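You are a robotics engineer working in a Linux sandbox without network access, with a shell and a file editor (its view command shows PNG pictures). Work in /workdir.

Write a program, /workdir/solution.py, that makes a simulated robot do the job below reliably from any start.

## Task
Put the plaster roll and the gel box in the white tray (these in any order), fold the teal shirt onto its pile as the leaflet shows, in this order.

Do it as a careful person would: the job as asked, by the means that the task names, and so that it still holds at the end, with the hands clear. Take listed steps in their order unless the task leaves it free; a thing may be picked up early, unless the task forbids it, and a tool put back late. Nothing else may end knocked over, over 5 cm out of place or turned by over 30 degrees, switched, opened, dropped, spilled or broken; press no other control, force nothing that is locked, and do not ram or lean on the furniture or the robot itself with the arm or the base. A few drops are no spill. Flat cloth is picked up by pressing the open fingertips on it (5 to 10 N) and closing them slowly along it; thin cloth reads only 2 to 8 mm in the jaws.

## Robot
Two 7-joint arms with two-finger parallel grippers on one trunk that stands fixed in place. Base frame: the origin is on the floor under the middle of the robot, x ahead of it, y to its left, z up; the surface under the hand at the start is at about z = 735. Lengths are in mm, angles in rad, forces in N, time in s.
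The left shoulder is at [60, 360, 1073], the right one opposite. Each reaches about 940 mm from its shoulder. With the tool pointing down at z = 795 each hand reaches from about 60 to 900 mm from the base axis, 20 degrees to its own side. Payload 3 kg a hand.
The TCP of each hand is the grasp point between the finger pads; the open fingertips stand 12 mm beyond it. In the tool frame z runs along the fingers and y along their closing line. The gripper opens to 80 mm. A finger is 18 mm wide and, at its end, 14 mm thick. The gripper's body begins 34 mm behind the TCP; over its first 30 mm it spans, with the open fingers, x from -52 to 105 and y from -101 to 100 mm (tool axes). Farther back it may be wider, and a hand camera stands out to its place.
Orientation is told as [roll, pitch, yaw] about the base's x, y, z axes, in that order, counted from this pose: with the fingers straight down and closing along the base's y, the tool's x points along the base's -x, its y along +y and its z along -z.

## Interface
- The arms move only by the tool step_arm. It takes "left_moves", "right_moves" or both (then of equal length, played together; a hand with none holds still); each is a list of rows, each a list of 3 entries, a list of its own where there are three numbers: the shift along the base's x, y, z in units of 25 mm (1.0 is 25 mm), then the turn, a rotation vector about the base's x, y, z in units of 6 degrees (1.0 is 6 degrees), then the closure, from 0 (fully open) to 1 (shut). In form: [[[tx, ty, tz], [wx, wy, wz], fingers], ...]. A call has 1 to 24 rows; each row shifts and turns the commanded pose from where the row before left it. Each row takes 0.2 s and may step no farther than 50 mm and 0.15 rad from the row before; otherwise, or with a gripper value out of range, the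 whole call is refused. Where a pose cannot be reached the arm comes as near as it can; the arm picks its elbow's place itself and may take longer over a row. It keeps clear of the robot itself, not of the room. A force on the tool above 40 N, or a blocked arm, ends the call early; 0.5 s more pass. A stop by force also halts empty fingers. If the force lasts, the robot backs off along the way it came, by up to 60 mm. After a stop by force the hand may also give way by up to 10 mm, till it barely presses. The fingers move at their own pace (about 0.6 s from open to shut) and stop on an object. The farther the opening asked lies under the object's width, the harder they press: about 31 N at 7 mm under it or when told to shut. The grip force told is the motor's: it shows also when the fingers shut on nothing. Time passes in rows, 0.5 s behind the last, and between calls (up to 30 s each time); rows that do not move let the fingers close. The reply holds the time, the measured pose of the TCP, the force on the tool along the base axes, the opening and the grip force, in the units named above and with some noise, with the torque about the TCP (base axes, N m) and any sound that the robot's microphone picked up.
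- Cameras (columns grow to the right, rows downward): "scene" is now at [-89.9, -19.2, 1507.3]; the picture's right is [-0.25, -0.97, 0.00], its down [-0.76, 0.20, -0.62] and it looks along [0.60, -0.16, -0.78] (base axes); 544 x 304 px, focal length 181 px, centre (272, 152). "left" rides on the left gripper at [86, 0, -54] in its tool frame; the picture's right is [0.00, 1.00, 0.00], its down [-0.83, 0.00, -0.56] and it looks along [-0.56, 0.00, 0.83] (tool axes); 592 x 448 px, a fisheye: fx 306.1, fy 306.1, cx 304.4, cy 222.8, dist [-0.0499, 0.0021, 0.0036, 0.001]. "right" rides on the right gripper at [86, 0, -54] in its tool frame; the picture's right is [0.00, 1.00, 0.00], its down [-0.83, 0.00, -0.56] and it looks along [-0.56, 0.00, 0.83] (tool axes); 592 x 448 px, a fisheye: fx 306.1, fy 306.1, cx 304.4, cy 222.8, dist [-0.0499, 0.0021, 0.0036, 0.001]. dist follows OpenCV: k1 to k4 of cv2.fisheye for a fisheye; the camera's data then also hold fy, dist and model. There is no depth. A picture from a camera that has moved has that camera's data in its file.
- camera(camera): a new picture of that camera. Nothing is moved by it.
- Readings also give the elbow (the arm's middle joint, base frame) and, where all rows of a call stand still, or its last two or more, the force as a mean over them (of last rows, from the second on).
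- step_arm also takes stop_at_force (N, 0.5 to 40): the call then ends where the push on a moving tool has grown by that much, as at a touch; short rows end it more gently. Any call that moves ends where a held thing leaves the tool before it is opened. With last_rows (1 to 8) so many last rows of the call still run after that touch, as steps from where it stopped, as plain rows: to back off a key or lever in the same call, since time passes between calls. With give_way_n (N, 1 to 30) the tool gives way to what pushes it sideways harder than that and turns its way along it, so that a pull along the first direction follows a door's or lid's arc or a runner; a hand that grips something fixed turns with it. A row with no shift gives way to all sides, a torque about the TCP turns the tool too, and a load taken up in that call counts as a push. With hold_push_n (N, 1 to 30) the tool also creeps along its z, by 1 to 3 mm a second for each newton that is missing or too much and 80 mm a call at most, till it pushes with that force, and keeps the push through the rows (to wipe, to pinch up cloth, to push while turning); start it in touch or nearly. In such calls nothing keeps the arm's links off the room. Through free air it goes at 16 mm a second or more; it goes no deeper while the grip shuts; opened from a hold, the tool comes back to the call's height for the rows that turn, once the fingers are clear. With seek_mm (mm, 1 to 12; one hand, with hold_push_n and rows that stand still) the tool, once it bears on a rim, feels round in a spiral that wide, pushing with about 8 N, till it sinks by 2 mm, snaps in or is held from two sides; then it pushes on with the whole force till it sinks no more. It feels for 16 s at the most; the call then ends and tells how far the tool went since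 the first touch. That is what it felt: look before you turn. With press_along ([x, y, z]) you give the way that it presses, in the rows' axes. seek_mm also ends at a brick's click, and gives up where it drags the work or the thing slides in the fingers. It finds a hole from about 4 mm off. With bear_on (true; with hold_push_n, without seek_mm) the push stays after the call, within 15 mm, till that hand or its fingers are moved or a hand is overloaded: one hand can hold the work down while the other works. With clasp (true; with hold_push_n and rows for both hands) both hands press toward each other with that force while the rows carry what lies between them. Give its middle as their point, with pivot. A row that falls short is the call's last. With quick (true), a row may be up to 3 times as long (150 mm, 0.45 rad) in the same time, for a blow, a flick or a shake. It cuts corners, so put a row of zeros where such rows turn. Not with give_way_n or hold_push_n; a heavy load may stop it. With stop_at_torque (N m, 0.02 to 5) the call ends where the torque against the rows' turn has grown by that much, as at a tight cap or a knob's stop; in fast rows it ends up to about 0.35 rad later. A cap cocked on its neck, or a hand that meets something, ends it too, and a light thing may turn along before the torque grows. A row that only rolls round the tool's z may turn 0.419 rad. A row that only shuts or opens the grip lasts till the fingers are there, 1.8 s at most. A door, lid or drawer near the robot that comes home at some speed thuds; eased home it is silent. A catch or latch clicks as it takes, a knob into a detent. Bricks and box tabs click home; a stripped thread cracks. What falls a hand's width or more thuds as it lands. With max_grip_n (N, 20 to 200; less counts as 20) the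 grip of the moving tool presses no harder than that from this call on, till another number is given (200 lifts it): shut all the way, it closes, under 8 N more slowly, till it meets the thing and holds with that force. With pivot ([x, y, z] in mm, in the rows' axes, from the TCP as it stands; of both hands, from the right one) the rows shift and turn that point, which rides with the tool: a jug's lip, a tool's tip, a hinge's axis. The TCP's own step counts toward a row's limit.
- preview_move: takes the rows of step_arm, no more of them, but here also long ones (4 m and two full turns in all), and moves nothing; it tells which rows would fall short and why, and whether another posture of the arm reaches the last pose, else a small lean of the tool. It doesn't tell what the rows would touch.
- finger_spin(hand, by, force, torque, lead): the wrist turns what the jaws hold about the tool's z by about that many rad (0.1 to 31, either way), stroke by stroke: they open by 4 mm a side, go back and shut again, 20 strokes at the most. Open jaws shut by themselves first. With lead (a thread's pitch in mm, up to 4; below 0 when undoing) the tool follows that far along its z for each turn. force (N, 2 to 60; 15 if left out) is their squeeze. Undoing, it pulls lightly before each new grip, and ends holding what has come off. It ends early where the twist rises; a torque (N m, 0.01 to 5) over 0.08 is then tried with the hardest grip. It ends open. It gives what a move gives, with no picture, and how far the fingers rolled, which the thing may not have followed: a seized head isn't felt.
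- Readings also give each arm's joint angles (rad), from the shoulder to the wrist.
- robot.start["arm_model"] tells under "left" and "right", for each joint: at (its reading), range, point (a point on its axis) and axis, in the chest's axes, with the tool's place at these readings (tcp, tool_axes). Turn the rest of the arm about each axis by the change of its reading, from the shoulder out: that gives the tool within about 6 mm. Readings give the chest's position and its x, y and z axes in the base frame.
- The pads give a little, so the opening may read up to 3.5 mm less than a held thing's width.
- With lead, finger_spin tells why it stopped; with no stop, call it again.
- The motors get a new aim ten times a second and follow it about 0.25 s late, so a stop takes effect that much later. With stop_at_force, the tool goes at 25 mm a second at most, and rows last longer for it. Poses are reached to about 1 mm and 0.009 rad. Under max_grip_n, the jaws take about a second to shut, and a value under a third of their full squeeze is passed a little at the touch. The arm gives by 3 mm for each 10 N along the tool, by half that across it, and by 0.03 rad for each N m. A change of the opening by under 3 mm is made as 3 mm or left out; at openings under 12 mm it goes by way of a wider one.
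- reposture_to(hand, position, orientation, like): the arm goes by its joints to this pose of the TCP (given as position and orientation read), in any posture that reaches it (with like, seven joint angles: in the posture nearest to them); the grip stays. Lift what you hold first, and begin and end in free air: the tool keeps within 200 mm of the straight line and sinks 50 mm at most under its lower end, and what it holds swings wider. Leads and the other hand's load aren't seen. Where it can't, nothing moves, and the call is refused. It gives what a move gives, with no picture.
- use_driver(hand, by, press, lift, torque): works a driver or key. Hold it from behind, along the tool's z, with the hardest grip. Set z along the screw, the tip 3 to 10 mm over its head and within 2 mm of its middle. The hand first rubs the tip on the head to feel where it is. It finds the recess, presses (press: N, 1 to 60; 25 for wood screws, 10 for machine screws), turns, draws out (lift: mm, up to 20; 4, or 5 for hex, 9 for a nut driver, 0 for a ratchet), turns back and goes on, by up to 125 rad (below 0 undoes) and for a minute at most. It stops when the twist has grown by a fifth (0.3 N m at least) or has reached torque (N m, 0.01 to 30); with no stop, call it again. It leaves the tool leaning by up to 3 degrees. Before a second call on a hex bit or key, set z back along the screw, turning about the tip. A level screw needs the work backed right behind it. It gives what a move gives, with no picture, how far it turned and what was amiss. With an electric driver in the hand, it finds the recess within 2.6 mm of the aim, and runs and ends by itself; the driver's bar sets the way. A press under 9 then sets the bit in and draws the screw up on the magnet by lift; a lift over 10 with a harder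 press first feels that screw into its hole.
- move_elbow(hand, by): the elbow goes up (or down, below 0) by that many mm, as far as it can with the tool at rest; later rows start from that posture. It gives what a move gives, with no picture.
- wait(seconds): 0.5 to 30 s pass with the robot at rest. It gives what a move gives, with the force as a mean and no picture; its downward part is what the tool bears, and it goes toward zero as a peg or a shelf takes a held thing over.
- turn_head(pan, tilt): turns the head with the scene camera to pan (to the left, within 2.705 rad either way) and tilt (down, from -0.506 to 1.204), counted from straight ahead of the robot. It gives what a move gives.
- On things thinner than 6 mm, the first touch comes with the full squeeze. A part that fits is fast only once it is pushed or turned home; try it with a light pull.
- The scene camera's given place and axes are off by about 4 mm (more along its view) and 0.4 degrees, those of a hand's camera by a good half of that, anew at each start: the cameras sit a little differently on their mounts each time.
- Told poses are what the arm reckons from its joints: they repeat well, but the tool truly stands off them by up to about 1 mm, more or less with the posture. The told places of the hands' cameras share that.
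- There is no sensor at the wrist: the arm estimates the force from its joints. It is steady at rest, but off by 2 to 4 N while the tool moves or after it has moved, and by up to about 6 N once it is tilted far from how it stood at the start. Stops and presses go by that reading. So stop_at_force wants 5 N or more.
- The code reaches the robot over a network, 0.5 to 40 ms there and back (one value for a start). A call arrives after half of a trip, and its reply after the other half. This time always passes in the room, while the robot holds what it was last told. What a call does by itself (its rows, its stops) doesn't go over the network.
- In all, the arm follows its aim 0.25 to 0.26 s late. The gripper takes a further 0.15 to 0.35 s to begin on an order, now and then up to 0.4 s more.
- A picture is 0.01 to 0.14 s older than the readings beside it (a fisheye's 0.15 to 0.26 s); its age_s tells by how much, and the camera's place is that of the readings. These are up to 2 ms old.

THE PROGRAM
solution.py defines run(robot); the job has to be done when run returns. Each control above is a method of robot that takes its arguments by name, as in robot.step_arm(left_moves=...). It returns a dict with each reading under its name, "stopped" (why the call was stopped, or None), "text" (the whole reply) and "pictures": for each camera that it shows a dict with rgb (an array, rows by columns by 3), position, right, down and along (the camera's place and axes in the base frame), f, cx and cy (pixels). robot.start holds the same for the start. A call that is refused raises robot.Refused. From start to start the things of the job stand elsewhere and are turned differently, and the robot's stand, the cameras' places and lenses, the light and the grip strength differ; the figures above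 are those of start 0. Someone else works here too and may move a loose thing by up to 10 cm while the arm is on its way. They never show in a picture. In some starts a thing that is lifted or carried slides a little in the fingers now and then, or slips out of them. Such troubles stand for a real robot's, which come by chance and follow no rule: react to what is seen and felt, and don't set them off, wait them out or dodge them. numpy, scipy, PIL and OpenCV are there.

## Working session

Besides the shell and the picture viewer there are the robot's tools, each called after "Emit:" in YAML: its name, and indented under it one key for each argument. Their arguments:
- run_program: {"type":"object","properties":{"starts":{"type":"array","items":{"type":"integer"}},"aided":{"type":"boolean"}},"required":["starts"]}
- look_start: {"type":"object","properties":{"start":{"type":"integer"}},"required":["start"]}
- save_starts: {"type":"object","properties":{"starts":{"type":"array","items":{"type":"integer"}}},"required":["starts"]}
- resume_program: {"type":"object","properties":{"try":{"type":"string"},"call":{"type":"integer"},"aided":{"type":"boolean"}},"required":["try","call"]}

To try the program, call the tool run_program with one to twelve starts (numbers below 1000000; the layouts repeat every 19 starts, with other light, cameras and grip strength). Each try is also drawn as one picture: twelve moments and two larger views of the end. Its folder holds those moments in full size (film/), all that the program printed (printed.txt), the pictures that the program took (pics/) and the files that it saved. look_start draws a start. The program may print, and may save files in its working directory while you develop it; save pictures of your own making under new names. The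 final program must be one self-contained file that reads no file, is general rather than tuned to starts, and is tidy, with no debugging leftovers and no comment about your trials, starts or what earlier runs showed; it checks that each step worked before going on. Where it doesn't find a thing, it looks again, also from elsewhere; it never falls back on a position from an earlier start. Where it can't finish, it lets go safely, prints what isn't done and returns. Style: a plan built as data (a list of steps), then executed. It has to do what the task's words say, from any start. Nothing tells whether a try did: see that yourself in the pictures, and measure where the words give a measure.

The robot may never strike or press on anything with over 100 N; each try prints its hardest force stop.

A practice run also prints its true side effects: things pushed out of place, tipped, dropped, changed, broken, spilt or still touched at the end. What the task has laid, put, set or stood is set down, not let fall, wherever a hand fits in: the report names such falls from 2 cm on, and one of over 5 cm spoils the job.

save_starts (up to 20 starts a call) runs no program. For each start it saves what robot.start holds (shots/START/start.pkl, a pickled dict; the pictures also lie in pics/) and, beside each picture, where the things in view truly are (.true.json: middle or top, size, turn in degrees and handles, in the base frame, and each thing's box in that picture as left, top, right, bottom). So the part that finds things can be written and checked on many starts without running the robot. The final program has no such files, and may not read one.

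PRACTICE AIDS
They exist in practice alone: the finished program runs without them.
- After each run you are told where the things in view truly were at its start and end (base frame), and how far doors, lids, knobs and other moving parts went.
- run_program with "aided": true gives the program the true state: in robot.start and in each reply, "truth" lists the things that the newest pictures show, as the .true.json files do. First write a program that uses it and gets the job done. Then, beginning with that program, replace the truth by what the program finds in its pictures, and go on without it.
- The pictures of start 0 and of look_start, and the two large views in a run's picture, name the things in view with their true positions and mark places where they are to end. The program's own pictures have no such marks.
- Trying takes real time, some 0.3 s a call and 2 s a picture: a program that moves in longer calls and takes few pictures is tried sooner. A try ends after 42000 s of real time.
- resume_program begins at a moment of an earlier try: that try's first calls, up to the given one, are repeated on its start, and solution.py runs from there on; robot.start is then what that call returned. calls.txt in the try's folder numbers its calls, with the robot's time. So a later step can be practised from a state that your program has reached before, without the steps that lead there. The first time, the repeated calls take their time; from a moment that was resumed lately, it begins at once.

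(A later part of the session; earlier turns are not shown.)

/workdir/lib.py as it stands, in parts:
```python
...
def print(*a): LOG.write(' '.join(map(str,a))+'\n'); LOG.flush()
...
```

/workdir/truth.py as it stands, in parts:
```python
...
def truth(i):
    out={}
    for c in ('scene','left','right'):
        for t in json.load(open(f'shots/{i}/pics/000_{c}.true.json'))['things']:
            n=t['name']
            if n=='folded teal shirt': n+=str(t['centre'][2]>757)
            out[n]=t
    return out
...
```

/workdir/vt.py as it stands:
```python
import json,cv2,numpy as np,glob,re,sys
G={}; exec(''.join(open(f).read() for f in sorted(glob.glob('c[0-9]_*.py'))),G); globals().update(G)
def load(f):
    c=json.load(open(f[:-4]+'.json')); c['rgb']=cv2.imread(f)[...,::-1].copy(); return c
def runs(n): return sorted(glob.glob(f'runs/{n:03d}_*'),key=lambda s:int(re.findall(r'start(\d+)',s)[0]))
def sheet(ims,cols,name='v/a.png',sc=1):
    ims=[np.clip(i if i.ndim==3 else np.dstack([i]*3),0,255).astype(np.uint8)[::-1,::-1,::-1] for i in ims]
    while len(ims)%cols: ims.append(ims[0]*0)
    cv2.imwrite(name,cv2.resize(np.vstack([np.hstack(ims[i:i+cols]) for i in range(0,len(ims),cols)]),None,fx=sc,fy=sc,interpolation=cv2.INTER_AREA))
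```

View /workdir/v/a.png

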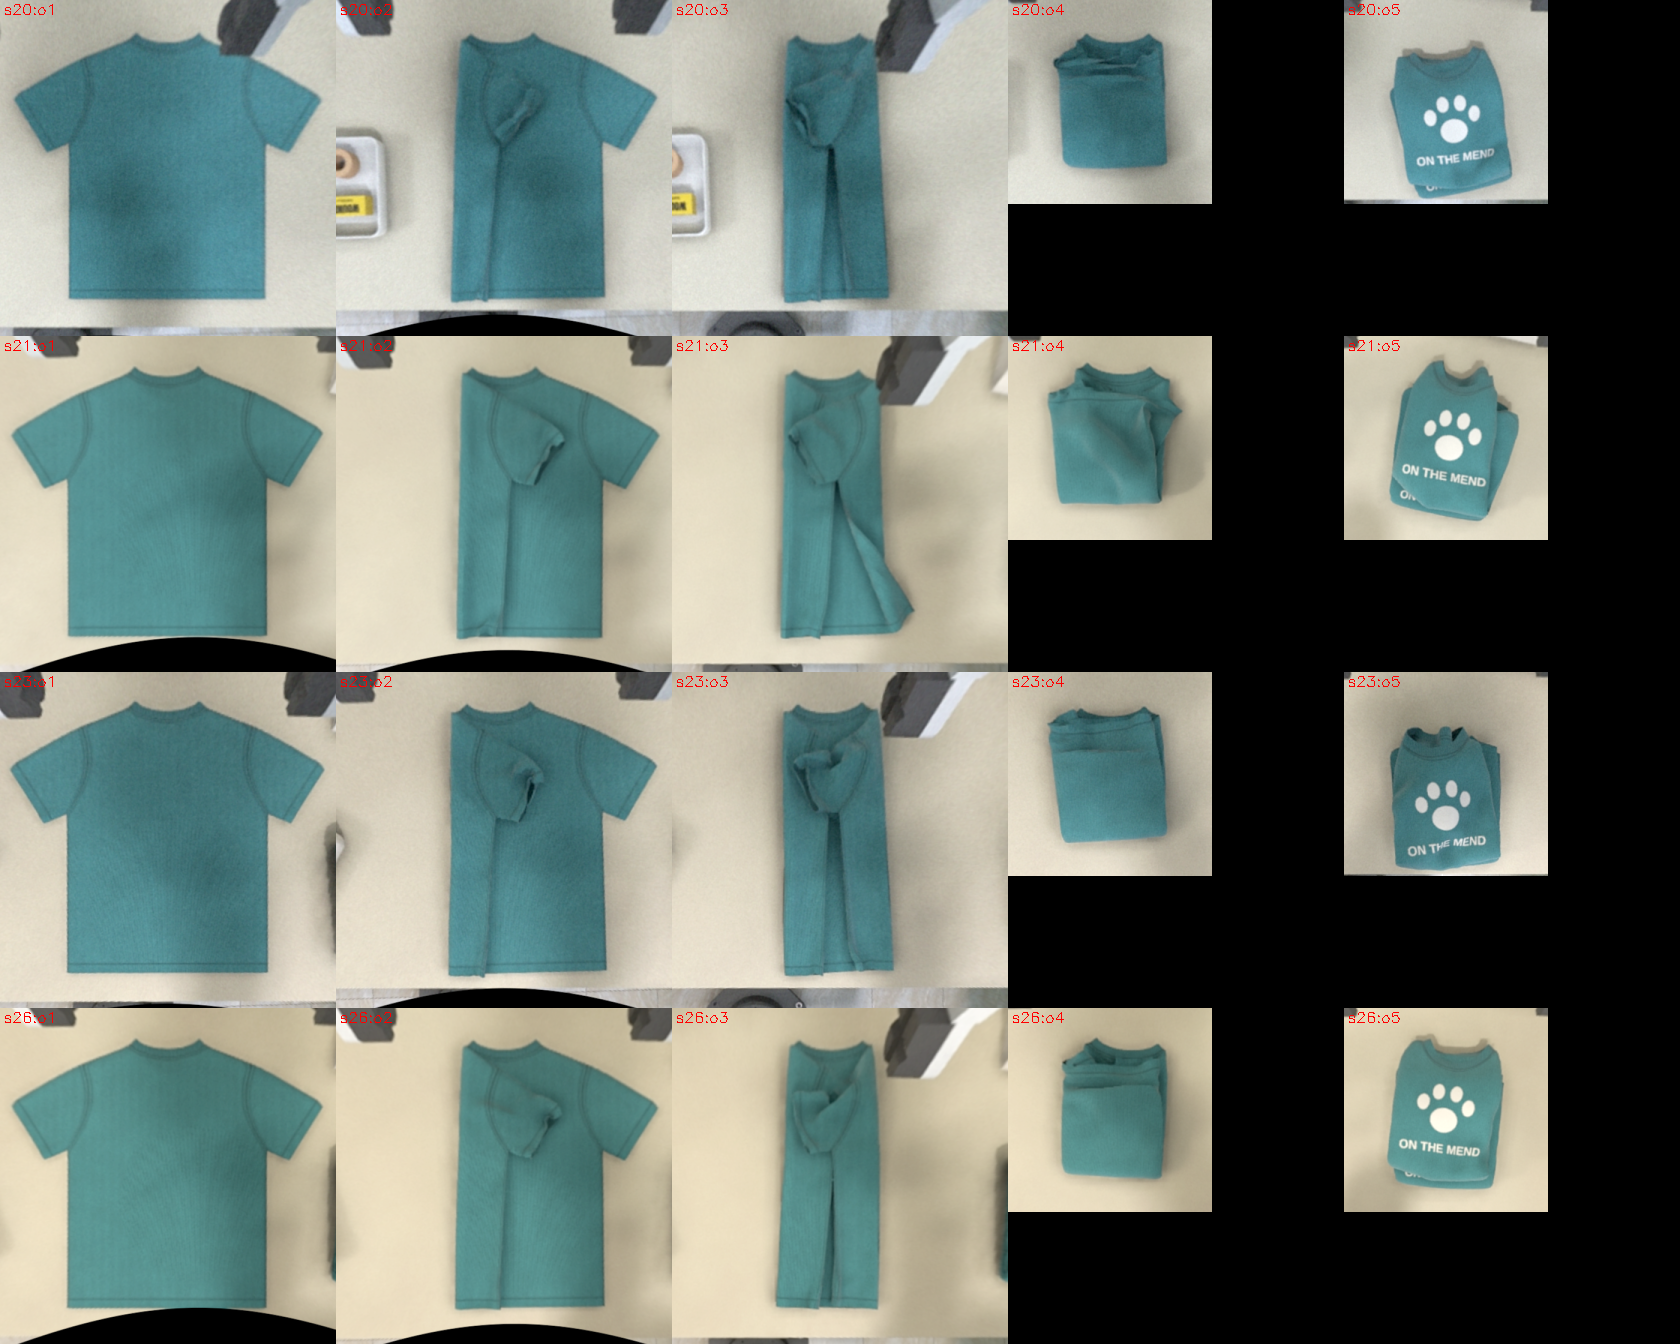

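```bash
cd /workdir && cat truth.py t1.py; python3 - <<'E'
from truth import truth
import numpy as np
for i in range(19):
    T=truth(i); print(i,' | '.join(f"{n[:6]} {np.round(t['centre'][:2]).astype(int).tolist()} {t.get('yaw')}" for n,t in T.items() if n in('gel box','plaster roll','white tray','pile') or 'gun' in n))
print(list(T))
E
cat runs/009_start33/log.txt | head -24 | cut -c1-200; cat runs/009_start27/calls.txt | head -20 | cut -c1-150
```

```text
import json,glob,pickle
def truth(i):
    out={}
    for c in ('scene','left','right'):
        for t in json.load(open(f'shots/{i}/pics/000_{c}.true.json'))['things']:
            n=t['name']
            if n=='folded teal shirt': n+=str(t['centre'][2]>757)
            out[n]=t
    return out
if __name__=='__main__':
  for i in range(19):
    T=truth(i); s=pickle.load(open(f'shots/{i}/start.pkl','rb'))
    print('==',i,s['left_position'],s['right_position'],s['pictures']['scene']['position'],s['head pan, tilt'])
    for n,t in T.items():
        if n=='teal shirt': print('  ',n,t['centre'],t['own_corners'],t['neck'])
        elif n!='shirt tray': print('  ',n,t.get('centre'),t.get('size'),t.get('yaw'),t.get('foot_top_z')) if 'size' in t else print('   ',t)
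from vt import *
import time
from truth import truth
def test(f,T,tag):
    p=load(f); near=np.array(p['position'][:2])+(40,0); t0=time.time()
    t=T['white tray']; tr=spot_tray(p,near); o=[tag]
    o.append('tray '+(str(np.round([*(tr.xy-t['centre'][:2]),wrapped(tr.yaw-t['yaw']-90,180)]).astype(int)) if tr else 'None'))
    for th in(ROLL,BOX):
        s=spot_thing(p,th,near,tr); t=T[th.name]
        o.append(th.name[-4:]+(str(np.round([*(s.place.xy-t['centre'][:2]),0 if s.lie.round else wrapped(s.place.yaw-t['yaw'],180)]).astype(int))+('' if s.lie is th.lies[0] else ' SIDE') if s else ' None'))
    print(*o,end=' | ')
if __name__=='__main__':
  for d in runs(9):
    test(d+'/pics/002_left.png',json.load(open(d+'/truth.json')),d[-2:]); test(sorted(glob.glob(d+'/pics/01*_left.png'))[0],json.load(open(d+'/truth2.json')),''); print()
  for i in range(19): test(f'shots/{i}/pics/000_left.png',truth(i),str(i)); print() if i%2 else 0
0 plaste [738, 117] 5.0 | gel bo [467, 51] -35.0 | white  [575, 210] -83.0 | red ta [589, 404] 10.0
1 plaste [553, -22] -94.0 | gel bo [543, -94] 16.0 | white  [586, 109] -88.0
2 plaste [379, 72] -92.0 | gel bo [526, 75] 27.0 | white  [488, 260] -86.0 | red ta [539, 454] 10.0
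3 plaste [546, 47] -104.0 | gel bo [636, 40] -162.0 | white  [555, 173] -93.0 | red ta [639, 404] 10.0
4 plaste [493, 25] -103.0 | gel bo [577, 31] 0.0 | red ta [589, 404] 10.0 | white  [590, 201] -119.0
5 plaste [537, 46] -126.0 | gel bo [766, 127] -107.0 | white  [546, 180] -86.0 | red ta [639, 404] 10.0
6 plaste [597, 0] -71.0 | gel bo [732, 99] -8.0 | white  [545, 173] -90.0 | red ta [639, 404] 10.0
7 plaste [386, 77] -114.0 | gel bo [577, 102] 10.0 | white  [515, 236] -71.0 | red ta [539, 454] 10.0
8 plaste [389, -2] -107.0 | gel bo [484, 6] -7.0 | white  [466, 133] -75.0 | red ta [539, 354] 10.0
9 plaste [577, -14] -118.0 | gel bo [621, -92] 0.0 | white  [521, 130] -94.0 | red ta [589, 304] 10.0
10 plaste [433, 81] -117.0 | gel bo [540, 7] -1.0 | white  [604, 189] -62.0 | red ta [589, 404] 10.0
11 plaste [410, -15] -83.0 | gel bo [495, -24] -13.0 | white  [514, 152] -101.0 | red ta [539, 354] 10.0
12 plaste [375, 3] -103.0 | gel bo [503, -16] 3.0 | red ta [539, 354] 10.0 | white  [441, 122] -98.0
13 plaste [391, 203] -87.0 | gel bo [498, 169] -9.0 | white  [445, 320] -94.0 | red ta [539, 504] 10.0
14 plaste [474, 72] -81.0 | gel bo [619, 104] -4.0 | red ta [539, 454] 10.0 | white  [588, 247] -69.0
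15 plaste [438, 90] -83.0 | gel bo [533, 114] -19.0 | white  [568, 236] -85.0 | red ta [589, 454] 10.0
16 plaste [383, -94] -111.0 | gel bo [485, -40] 19.0 | white  [539, 89] -102.0 | red ta [539, 304] 10.0
17 plaste [392, -26] -53.0 | gel bo [488, -30] -17.0 | white  [536, 88] -97.0 | red ta [539, 304] 10.0
18 plaste [550, 55] -92.0 | gel bo [648, 34] 1.0 | white  [594, 188] -63.0 | red ta [639, 404] 10.0
['plaster roll', 'shirt tray', 'gel box', 'teal shirt', 'white tray', 'red tape gun', 'folded teal shirtTrue']
# {'release': 'C', 'end_depth': 34, 'end_roll': 0, 'hem_depth': 32, 'lay_roll': 25, 'first': 1.3}
  m 2.1 7 l[603, 130, 1076] F[0, -1, -1] w80.0 r[430, -400, 1032] F[0, 1, 0] w80.0 real 3
Z 743.0 {'centre': [611.0, -150.0, 737.0], 'corners': [[726.0, -403.0, 738.0], [726.0, 102.0, 738.0], [380.0, 16.0, 737.0], [379.0, -317.0, 737.0]], 'top_z': 743.0, 'own_corners': [[379.0, -317.0, 737
  m 4.2 7 l[429, 330, 1032] F[0, 0, 1] w80.0 r[603, -520, 1032] F[0, -1, 0] w80.0 real 10
Z 743.0 {'centre': [611.0, -150.0, 737.0], 'corners': [[726.0, -403.0, 738.0], [726.0, 102.0, 738.0], [380.0, 16.0, 737.0], [379.0, -317.0, 737.0]], 'top_z': 743.0, 'own_corners': [[379.0, -317.0, 737
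  m 6.5 9 l[474, 72, 755] F[0, -1, 1] w62.0 r[430, -400, 1032] F[0, -1, -1] w80.0 real 16
  m 7.7 1 l[474, 72, 754] F[0, -2, 0] w45.8 real 19
held 45.8
  m 10.0 8 l[625, 262, 759] F[0, 0, 0] w45.8 real 28
  m 11.3 4 l[625, 261, 849] F[0, 0, 0] w51.8 real 32
  m 13.2 6 l[620, 104, 754] F[1, 1, 0] w48.8 r[430, -400, 1032] F[0, 1, 1] w80.0 real 36
  m 14.4 1 l[619, 104, 755] F[0, 0, 3] w31.2 real 39
held 31.2
  m 16.3 10 l[595, 154, 795] F[1, -1, 1] w0.8 real 45
! stopped 16.3 stopped in row 5 (left hand): the held thing left the tool; the commanded pose is now the measured one
  m 18.4 8 l[561, 237, 848] F[0, 0, 0] w39.8 real 50
  m 21.1 11 l[590, 246, 972] F[1, -1, 0] w79.8 r[429, -400, 1032] F[1, 1, 0] w80.0 real 55
Z 743.0 {'centre': [611.0, -150.0, 737.0], 'corners': [[726.0, -403.0, 738.0], [726.0, 102.0, 738.0], [380.0, 16.0, 737.0], [379.0, -317.0, 737.0]], 'top_z': 743.0, 'own_corners': [[379.0, -317.0, 737
  m 23.1 7 l[430, 330, 1031] F[0, -1, 1] w79.8 r[623, -200, 1076] F[1, -2, -1] w80.0 real 61
Z 743.0 {'centre': [611.0, -150.0, 737.0], 'corners': [[726.0, -403.0, 738.0], [726.0, 102.0, 738.0], [380.0, 16.0, 737.0], [379.0, -317.0, 737.0]], 'top_z': 743.0, 'own_corners': [[379.0, -317.0, 737
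P [384.8, -153.1, 0.1] L [161.5, 162.5, 162.5, 248.5, 138.5] R [161.5, 161.5, 161.5, 247.5, 140.5]
  m 26.1 8 l[676, 78, 893] F[1, 0, 1] w31.6 r[407, 12, 892] F[0, -1, 0] w32.0 real 68
  m 27.4 4 l[682, 68, 754] F[0, 0, -1] w31.6 r[406, 0, 754] F[0, 0, 1] w32.0 real 75
  m 30.9 13 l[691, 55, 750] F[1, 1, 7] w3.2 r[407, -12, 749] F[-1, 1, 8] w4.0 real 200
1 1.3 s step_arm
2 1.4 s camera
3 3.4 s step_arm
4 3.4 s camera
5 6.3 s step_arm
6 7.5 s step_arm
7 9.5 s step_arm
8 10.8 s step_arm
9 12.5 s step_arm
10 13.7 s step_arm
11 16.5 s step_arm
12 18.4 s step_arm
13 21.3 s step_arm
14 21.3 s camera
15 23.2 s step_arm
16 23.2 s camera
17 26.8 s step_arm
18 28.8 s step_arm
19 31.9 s step_arm
20 35.8 s step_arm
```

```bash
cd /workdir && for d in runs/009_*; do echo "== ${d#*_} $(grep '^#' $d/log.txt | tr -d "'{}:" | cut -c3-)"; grep -E '^P' $d/log.txt | sed -n '3,5p' | cut -c1-130; done; S=22,27,28,30,33,34,35,37 python3 osheet.py 9 'o4.png,o5.png' 4 1.0
```

```text
== start20 release A, end_depth 34, end_roll 0, hem_depth 32, lay_roll 40, first 1.3
P [401.3, -173.6, -0.1] L [92.5, 92.5, 93.5, 92.5, 88.5] R [81.5, 75.5, 68.5, 63.5, 27.5]
P [609.5, -142.1, 1.7] size [111.5, 93.5, 101.5, 79.5, 88.5, 93.5, 91.5]
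P [556.0, -722.0, 13.0] size [-0.5, 87.5, 68.5, 87.5, 68.5, 85.5, 1.5]
== start21 release B, end_depth 46, end_roll 0, hem_depth 32, lay_roll 40, first 1.3
P [373.5, -168.1, -0.8] L [93.5, 93.5, 92.5, 92.5, 92.5] R [107.5, 77.5, 70.5, 65.5, 13.5]
P [614.7, -127.5, -3.2] size [110.5, 110.5, 113.5, 82.5, 91.5, 92.5, 96.5]
P [530.0, -563.0, -10.0] size [-0.5, 103.5, -0.5, 75.5, 73.5, 96.5, 81.5]
== start22 release C, end_depth 34, end_roll 10, hem_depth 32, lay_roll 40, first 1.3
P [449.5, -88.4, -2.3] L [92.5, 93.5, 92.5, 92.5, 92.5] R [151.5, 150.5, 149.5, 231.5, 24.5]
P [620.9, -55.0, 9.3] size [102.5, 111.5, 89.5, 86.5, 94.5, 200.0, 122.5]
P [644.0, -560.0, 1.0] size [107.5, 74.5, 77.5, 79.5, 63.5, 3.5, 69.5]
== start23 release A, end_depth 46, end_roll 10, hem_depth 40, lay_roll 40, first 1.3
P [406.3, -168.7, 0.3] L [92.5, 92.5, 92.5, 92.5, 92.5] R [87.5, 82.5, 76.5, 73.5, 31.5]
P [611.1, -143.6, 5.1] size [110.5, 110.5, 97.5, 88.5, 93.5, 86.5, 91.5]
P [558.0, -556.0, 2.0] size [17.5, 76.5, 53.5, -0.5, 7.5, -0.5, 9.5]
== start26 release B, end_depth 34, end_roll 0, hem_depth 40, lay_roll 40, first 1.7
P [380.1, -147.4, -2.9] L [93.5, 93.5, 92.5, 93.5, 92.5] R [73.5, 70.5, 66.5, 58.5, 23.5]
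P [608.7, -126.5, -3.1] size [111.5, 92.5, 101.5, 73.5, 80.5, 92.5, 91.5]
P [528.0, -509.0, -3.0] size [-0.5, 109.5, 98.5, 91.5, 79.5, 87.5, 86.5]
== start27 release C, end_depth 46, end_roll 0, hem_depth 40, lay_roll 40, first 1.7
P [346.7, -198.1, 3.0] L [78.5, 75.5, 70.5, 62.5, 5.5] R [91.5, 92.5, 92.5, 93.5, 92.5]
P [624.0, -214.7, 1.2] size [111.5, 91.5, 98.5, 89.5, 91.5, 81.5, 94.5]
P [500.0, -582.0, -5.0] size [0.5, -0.5, 85.5, 39.5, 91.5, 87.5, 63.5]
== start28 release A, end_depth 34, end_roll 10, hem_depth 32, lay_roll 25, first 1.7
P [398.8, -176.1, 0.8] L [92.5, 91.5, 93.5, 91.5, 86.5] R [79.5, 74.5, 69.5, 67.5, 14.5]
P [608.6, -138.3, 1.0] size [111.5, 90.5, 102.5, 77.5, 92.5, 92.5, 90.5]
P [550.0, -680.0, 9.0] size [-0.5, 112.5, 103.5, 85.5, 80.5, 88.5, 88.5]
== start30 release B, end_depth 46, end_roll 10, hem_depth 32, lay_roll 25, first 1.7
P [346.4, -204.1, 3.3] L [84.5, 76.5, 68.5, 59.5, 3.5] R [90.5, 93.5, 94.5, 91.5, 69.5]
P [613.2, -211.6, 4.6] size [110.5, 91.5, 88.5, 92.5, 91.5, 77.5, 83.5]
P [502.0, -600.0, -5.0] size [-0.5, 90.5, 99.5, 80.5, 72.5, 98.5, 78.5]
== start33 release C, end_depth 34, end_roll 0, hem_depth 32, lay_roll 25, first 1.3
P [381.9, -170.2, -0.1] L [92.5, 92.5, 93.5, 93.5, 90.5] R [3.5, 61.5, 57.5, 54.5, 29.5]
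P [622.3, -127.7, 2.6] size [109.5, 100.5, 94.5, 62.5, 67.5, 90.5, 94.5]
P [512.0, -554.0, -6.0] size [1.5, -0.5, 103.5, 99.5, 86.5, 34.5, 83.5]
== start34 release A, end_depth 46, end_roll 0, hem_depth 40, lay_roll 25, first 1.3
P [425.5, -117.6, 1.1] L [77.5, 72.5, 67.5, 60.5, 9.5] R [93.5, 91.5, 91.5, 92.5, 92.5]
P [617.7, -145.0, 2.1] size [111.5, 92.5, 90.5, 90.5, 91.5, 76.5, 89.5]
P [563.0, -511.0, -8.0] size [11.5, -0.5, 96.5, 0.5, 87.5, 7.5, 83.5]
== start35 release B, end_depth 34, end_roll 10, hem_depth 40, lay_roll 25, first 1.3
P [344.4, -207.6, -1.0] L [92.5, 91.5, 93.5, 93.5, 89.5] R [82.5, 76.5, 70.5, 62.5, 5.5]
P [618.4, -177.9, -1.1] size [109.5, 98.5, 96.5, 83.5, 88.5, 89.5, 91.5]
P [513.0, -670.0, -14.0] size [6.5, -0.5, 103.5, 4.5, 85.5, 19.5, 69.5]
== start37 release C, end_depth 46, end_roll 10, hem_depth 40, lay_roll 25, first 1.3
P [456.2, -95.7, -0.8] L [94.5, 92.5, 93.5, 93.5, 90.5] R [157.5, 153.5, 148.5, 224.5, 26.5]
P [614.5, -46.8, 9.5] size [101.5, 114.5, 95.5, 91.5, 96.5, 200.0, 127.5]
P [620.0, -598.0, -8.0] size [82.5, 101.5, 117.5, 79.5, 99.5, 16.5, 92.5]
```

View /workdir/v/a.png

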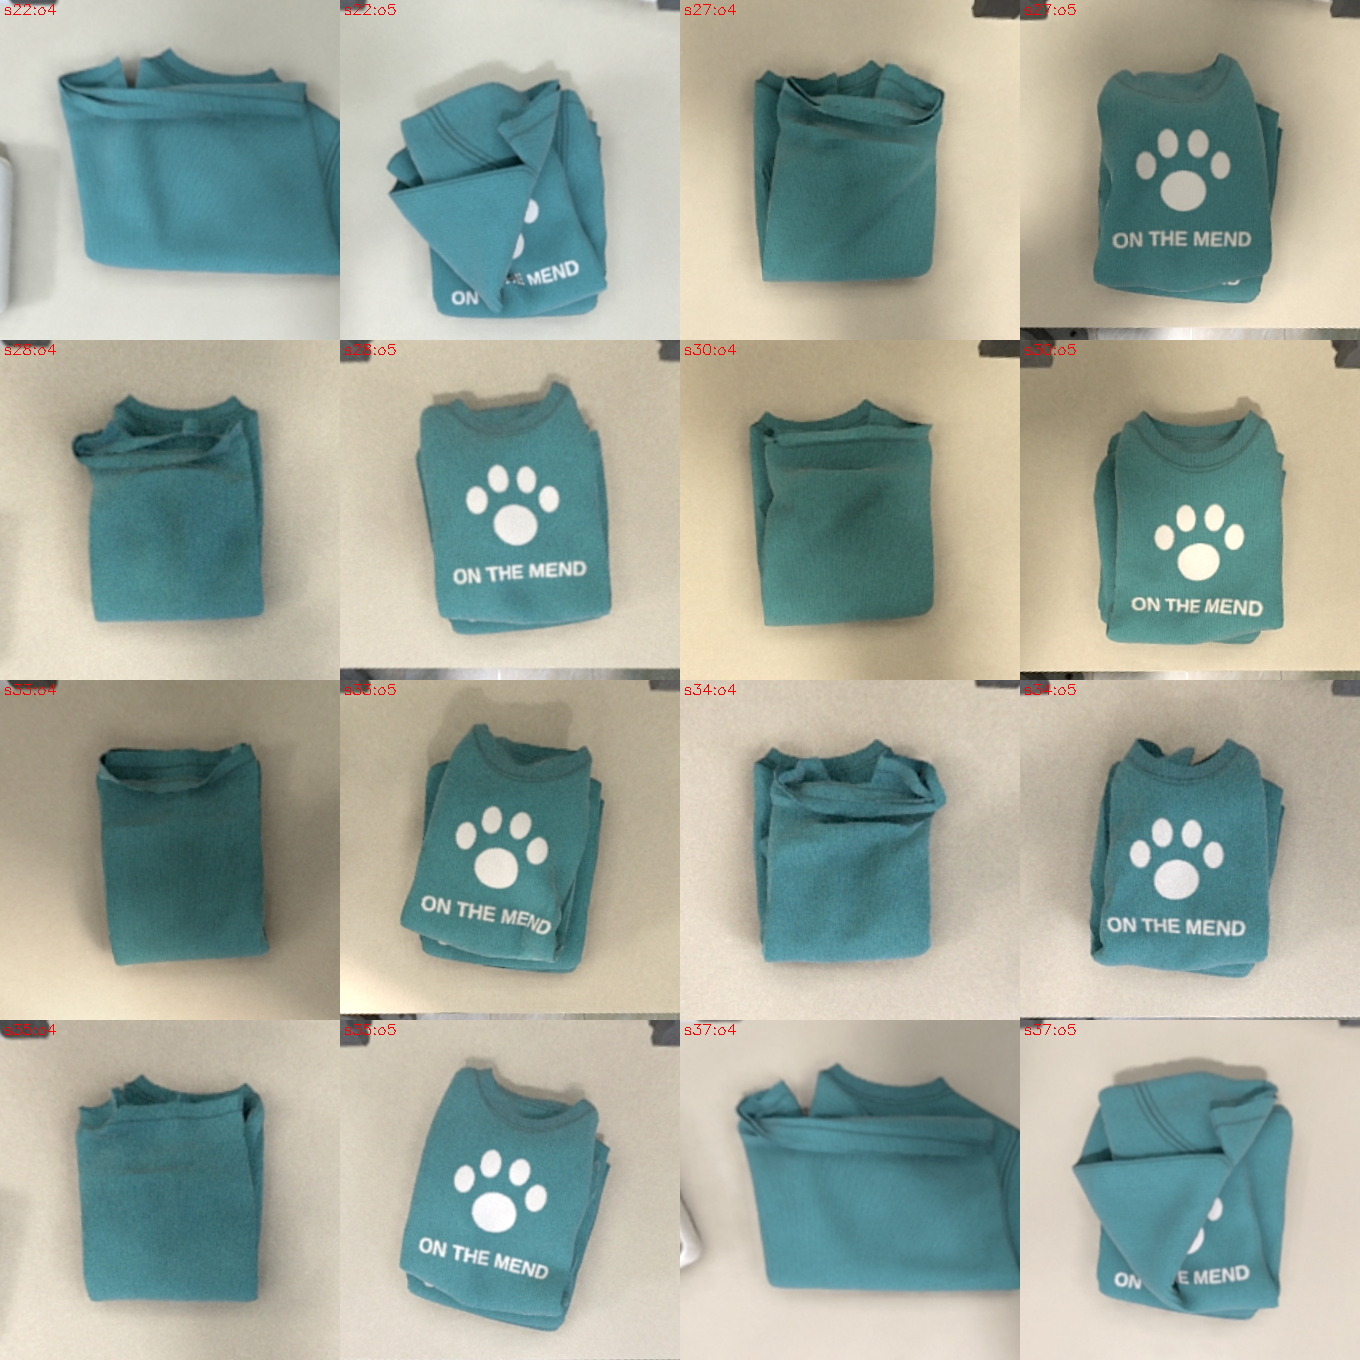

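```bash
cd /workdir && python3 - <<'E'
import glob,cv2,numpy as np
rows=[]
for s in (26,35):
    f=sorted(glob.glob(f'runs/009_start{s}/pics/*_right.png'))
    rows.append(np.hstack([cv2.imread(x) for x in [f[1]]+f[-4:-1]]))
cv2.imwrite('v/a.png',cv2.resize(np.vstack(rows),None,fx=.7,fy=.7,interpolation=cv2.INTER_AREA))
E
```

```text
(no output)
```

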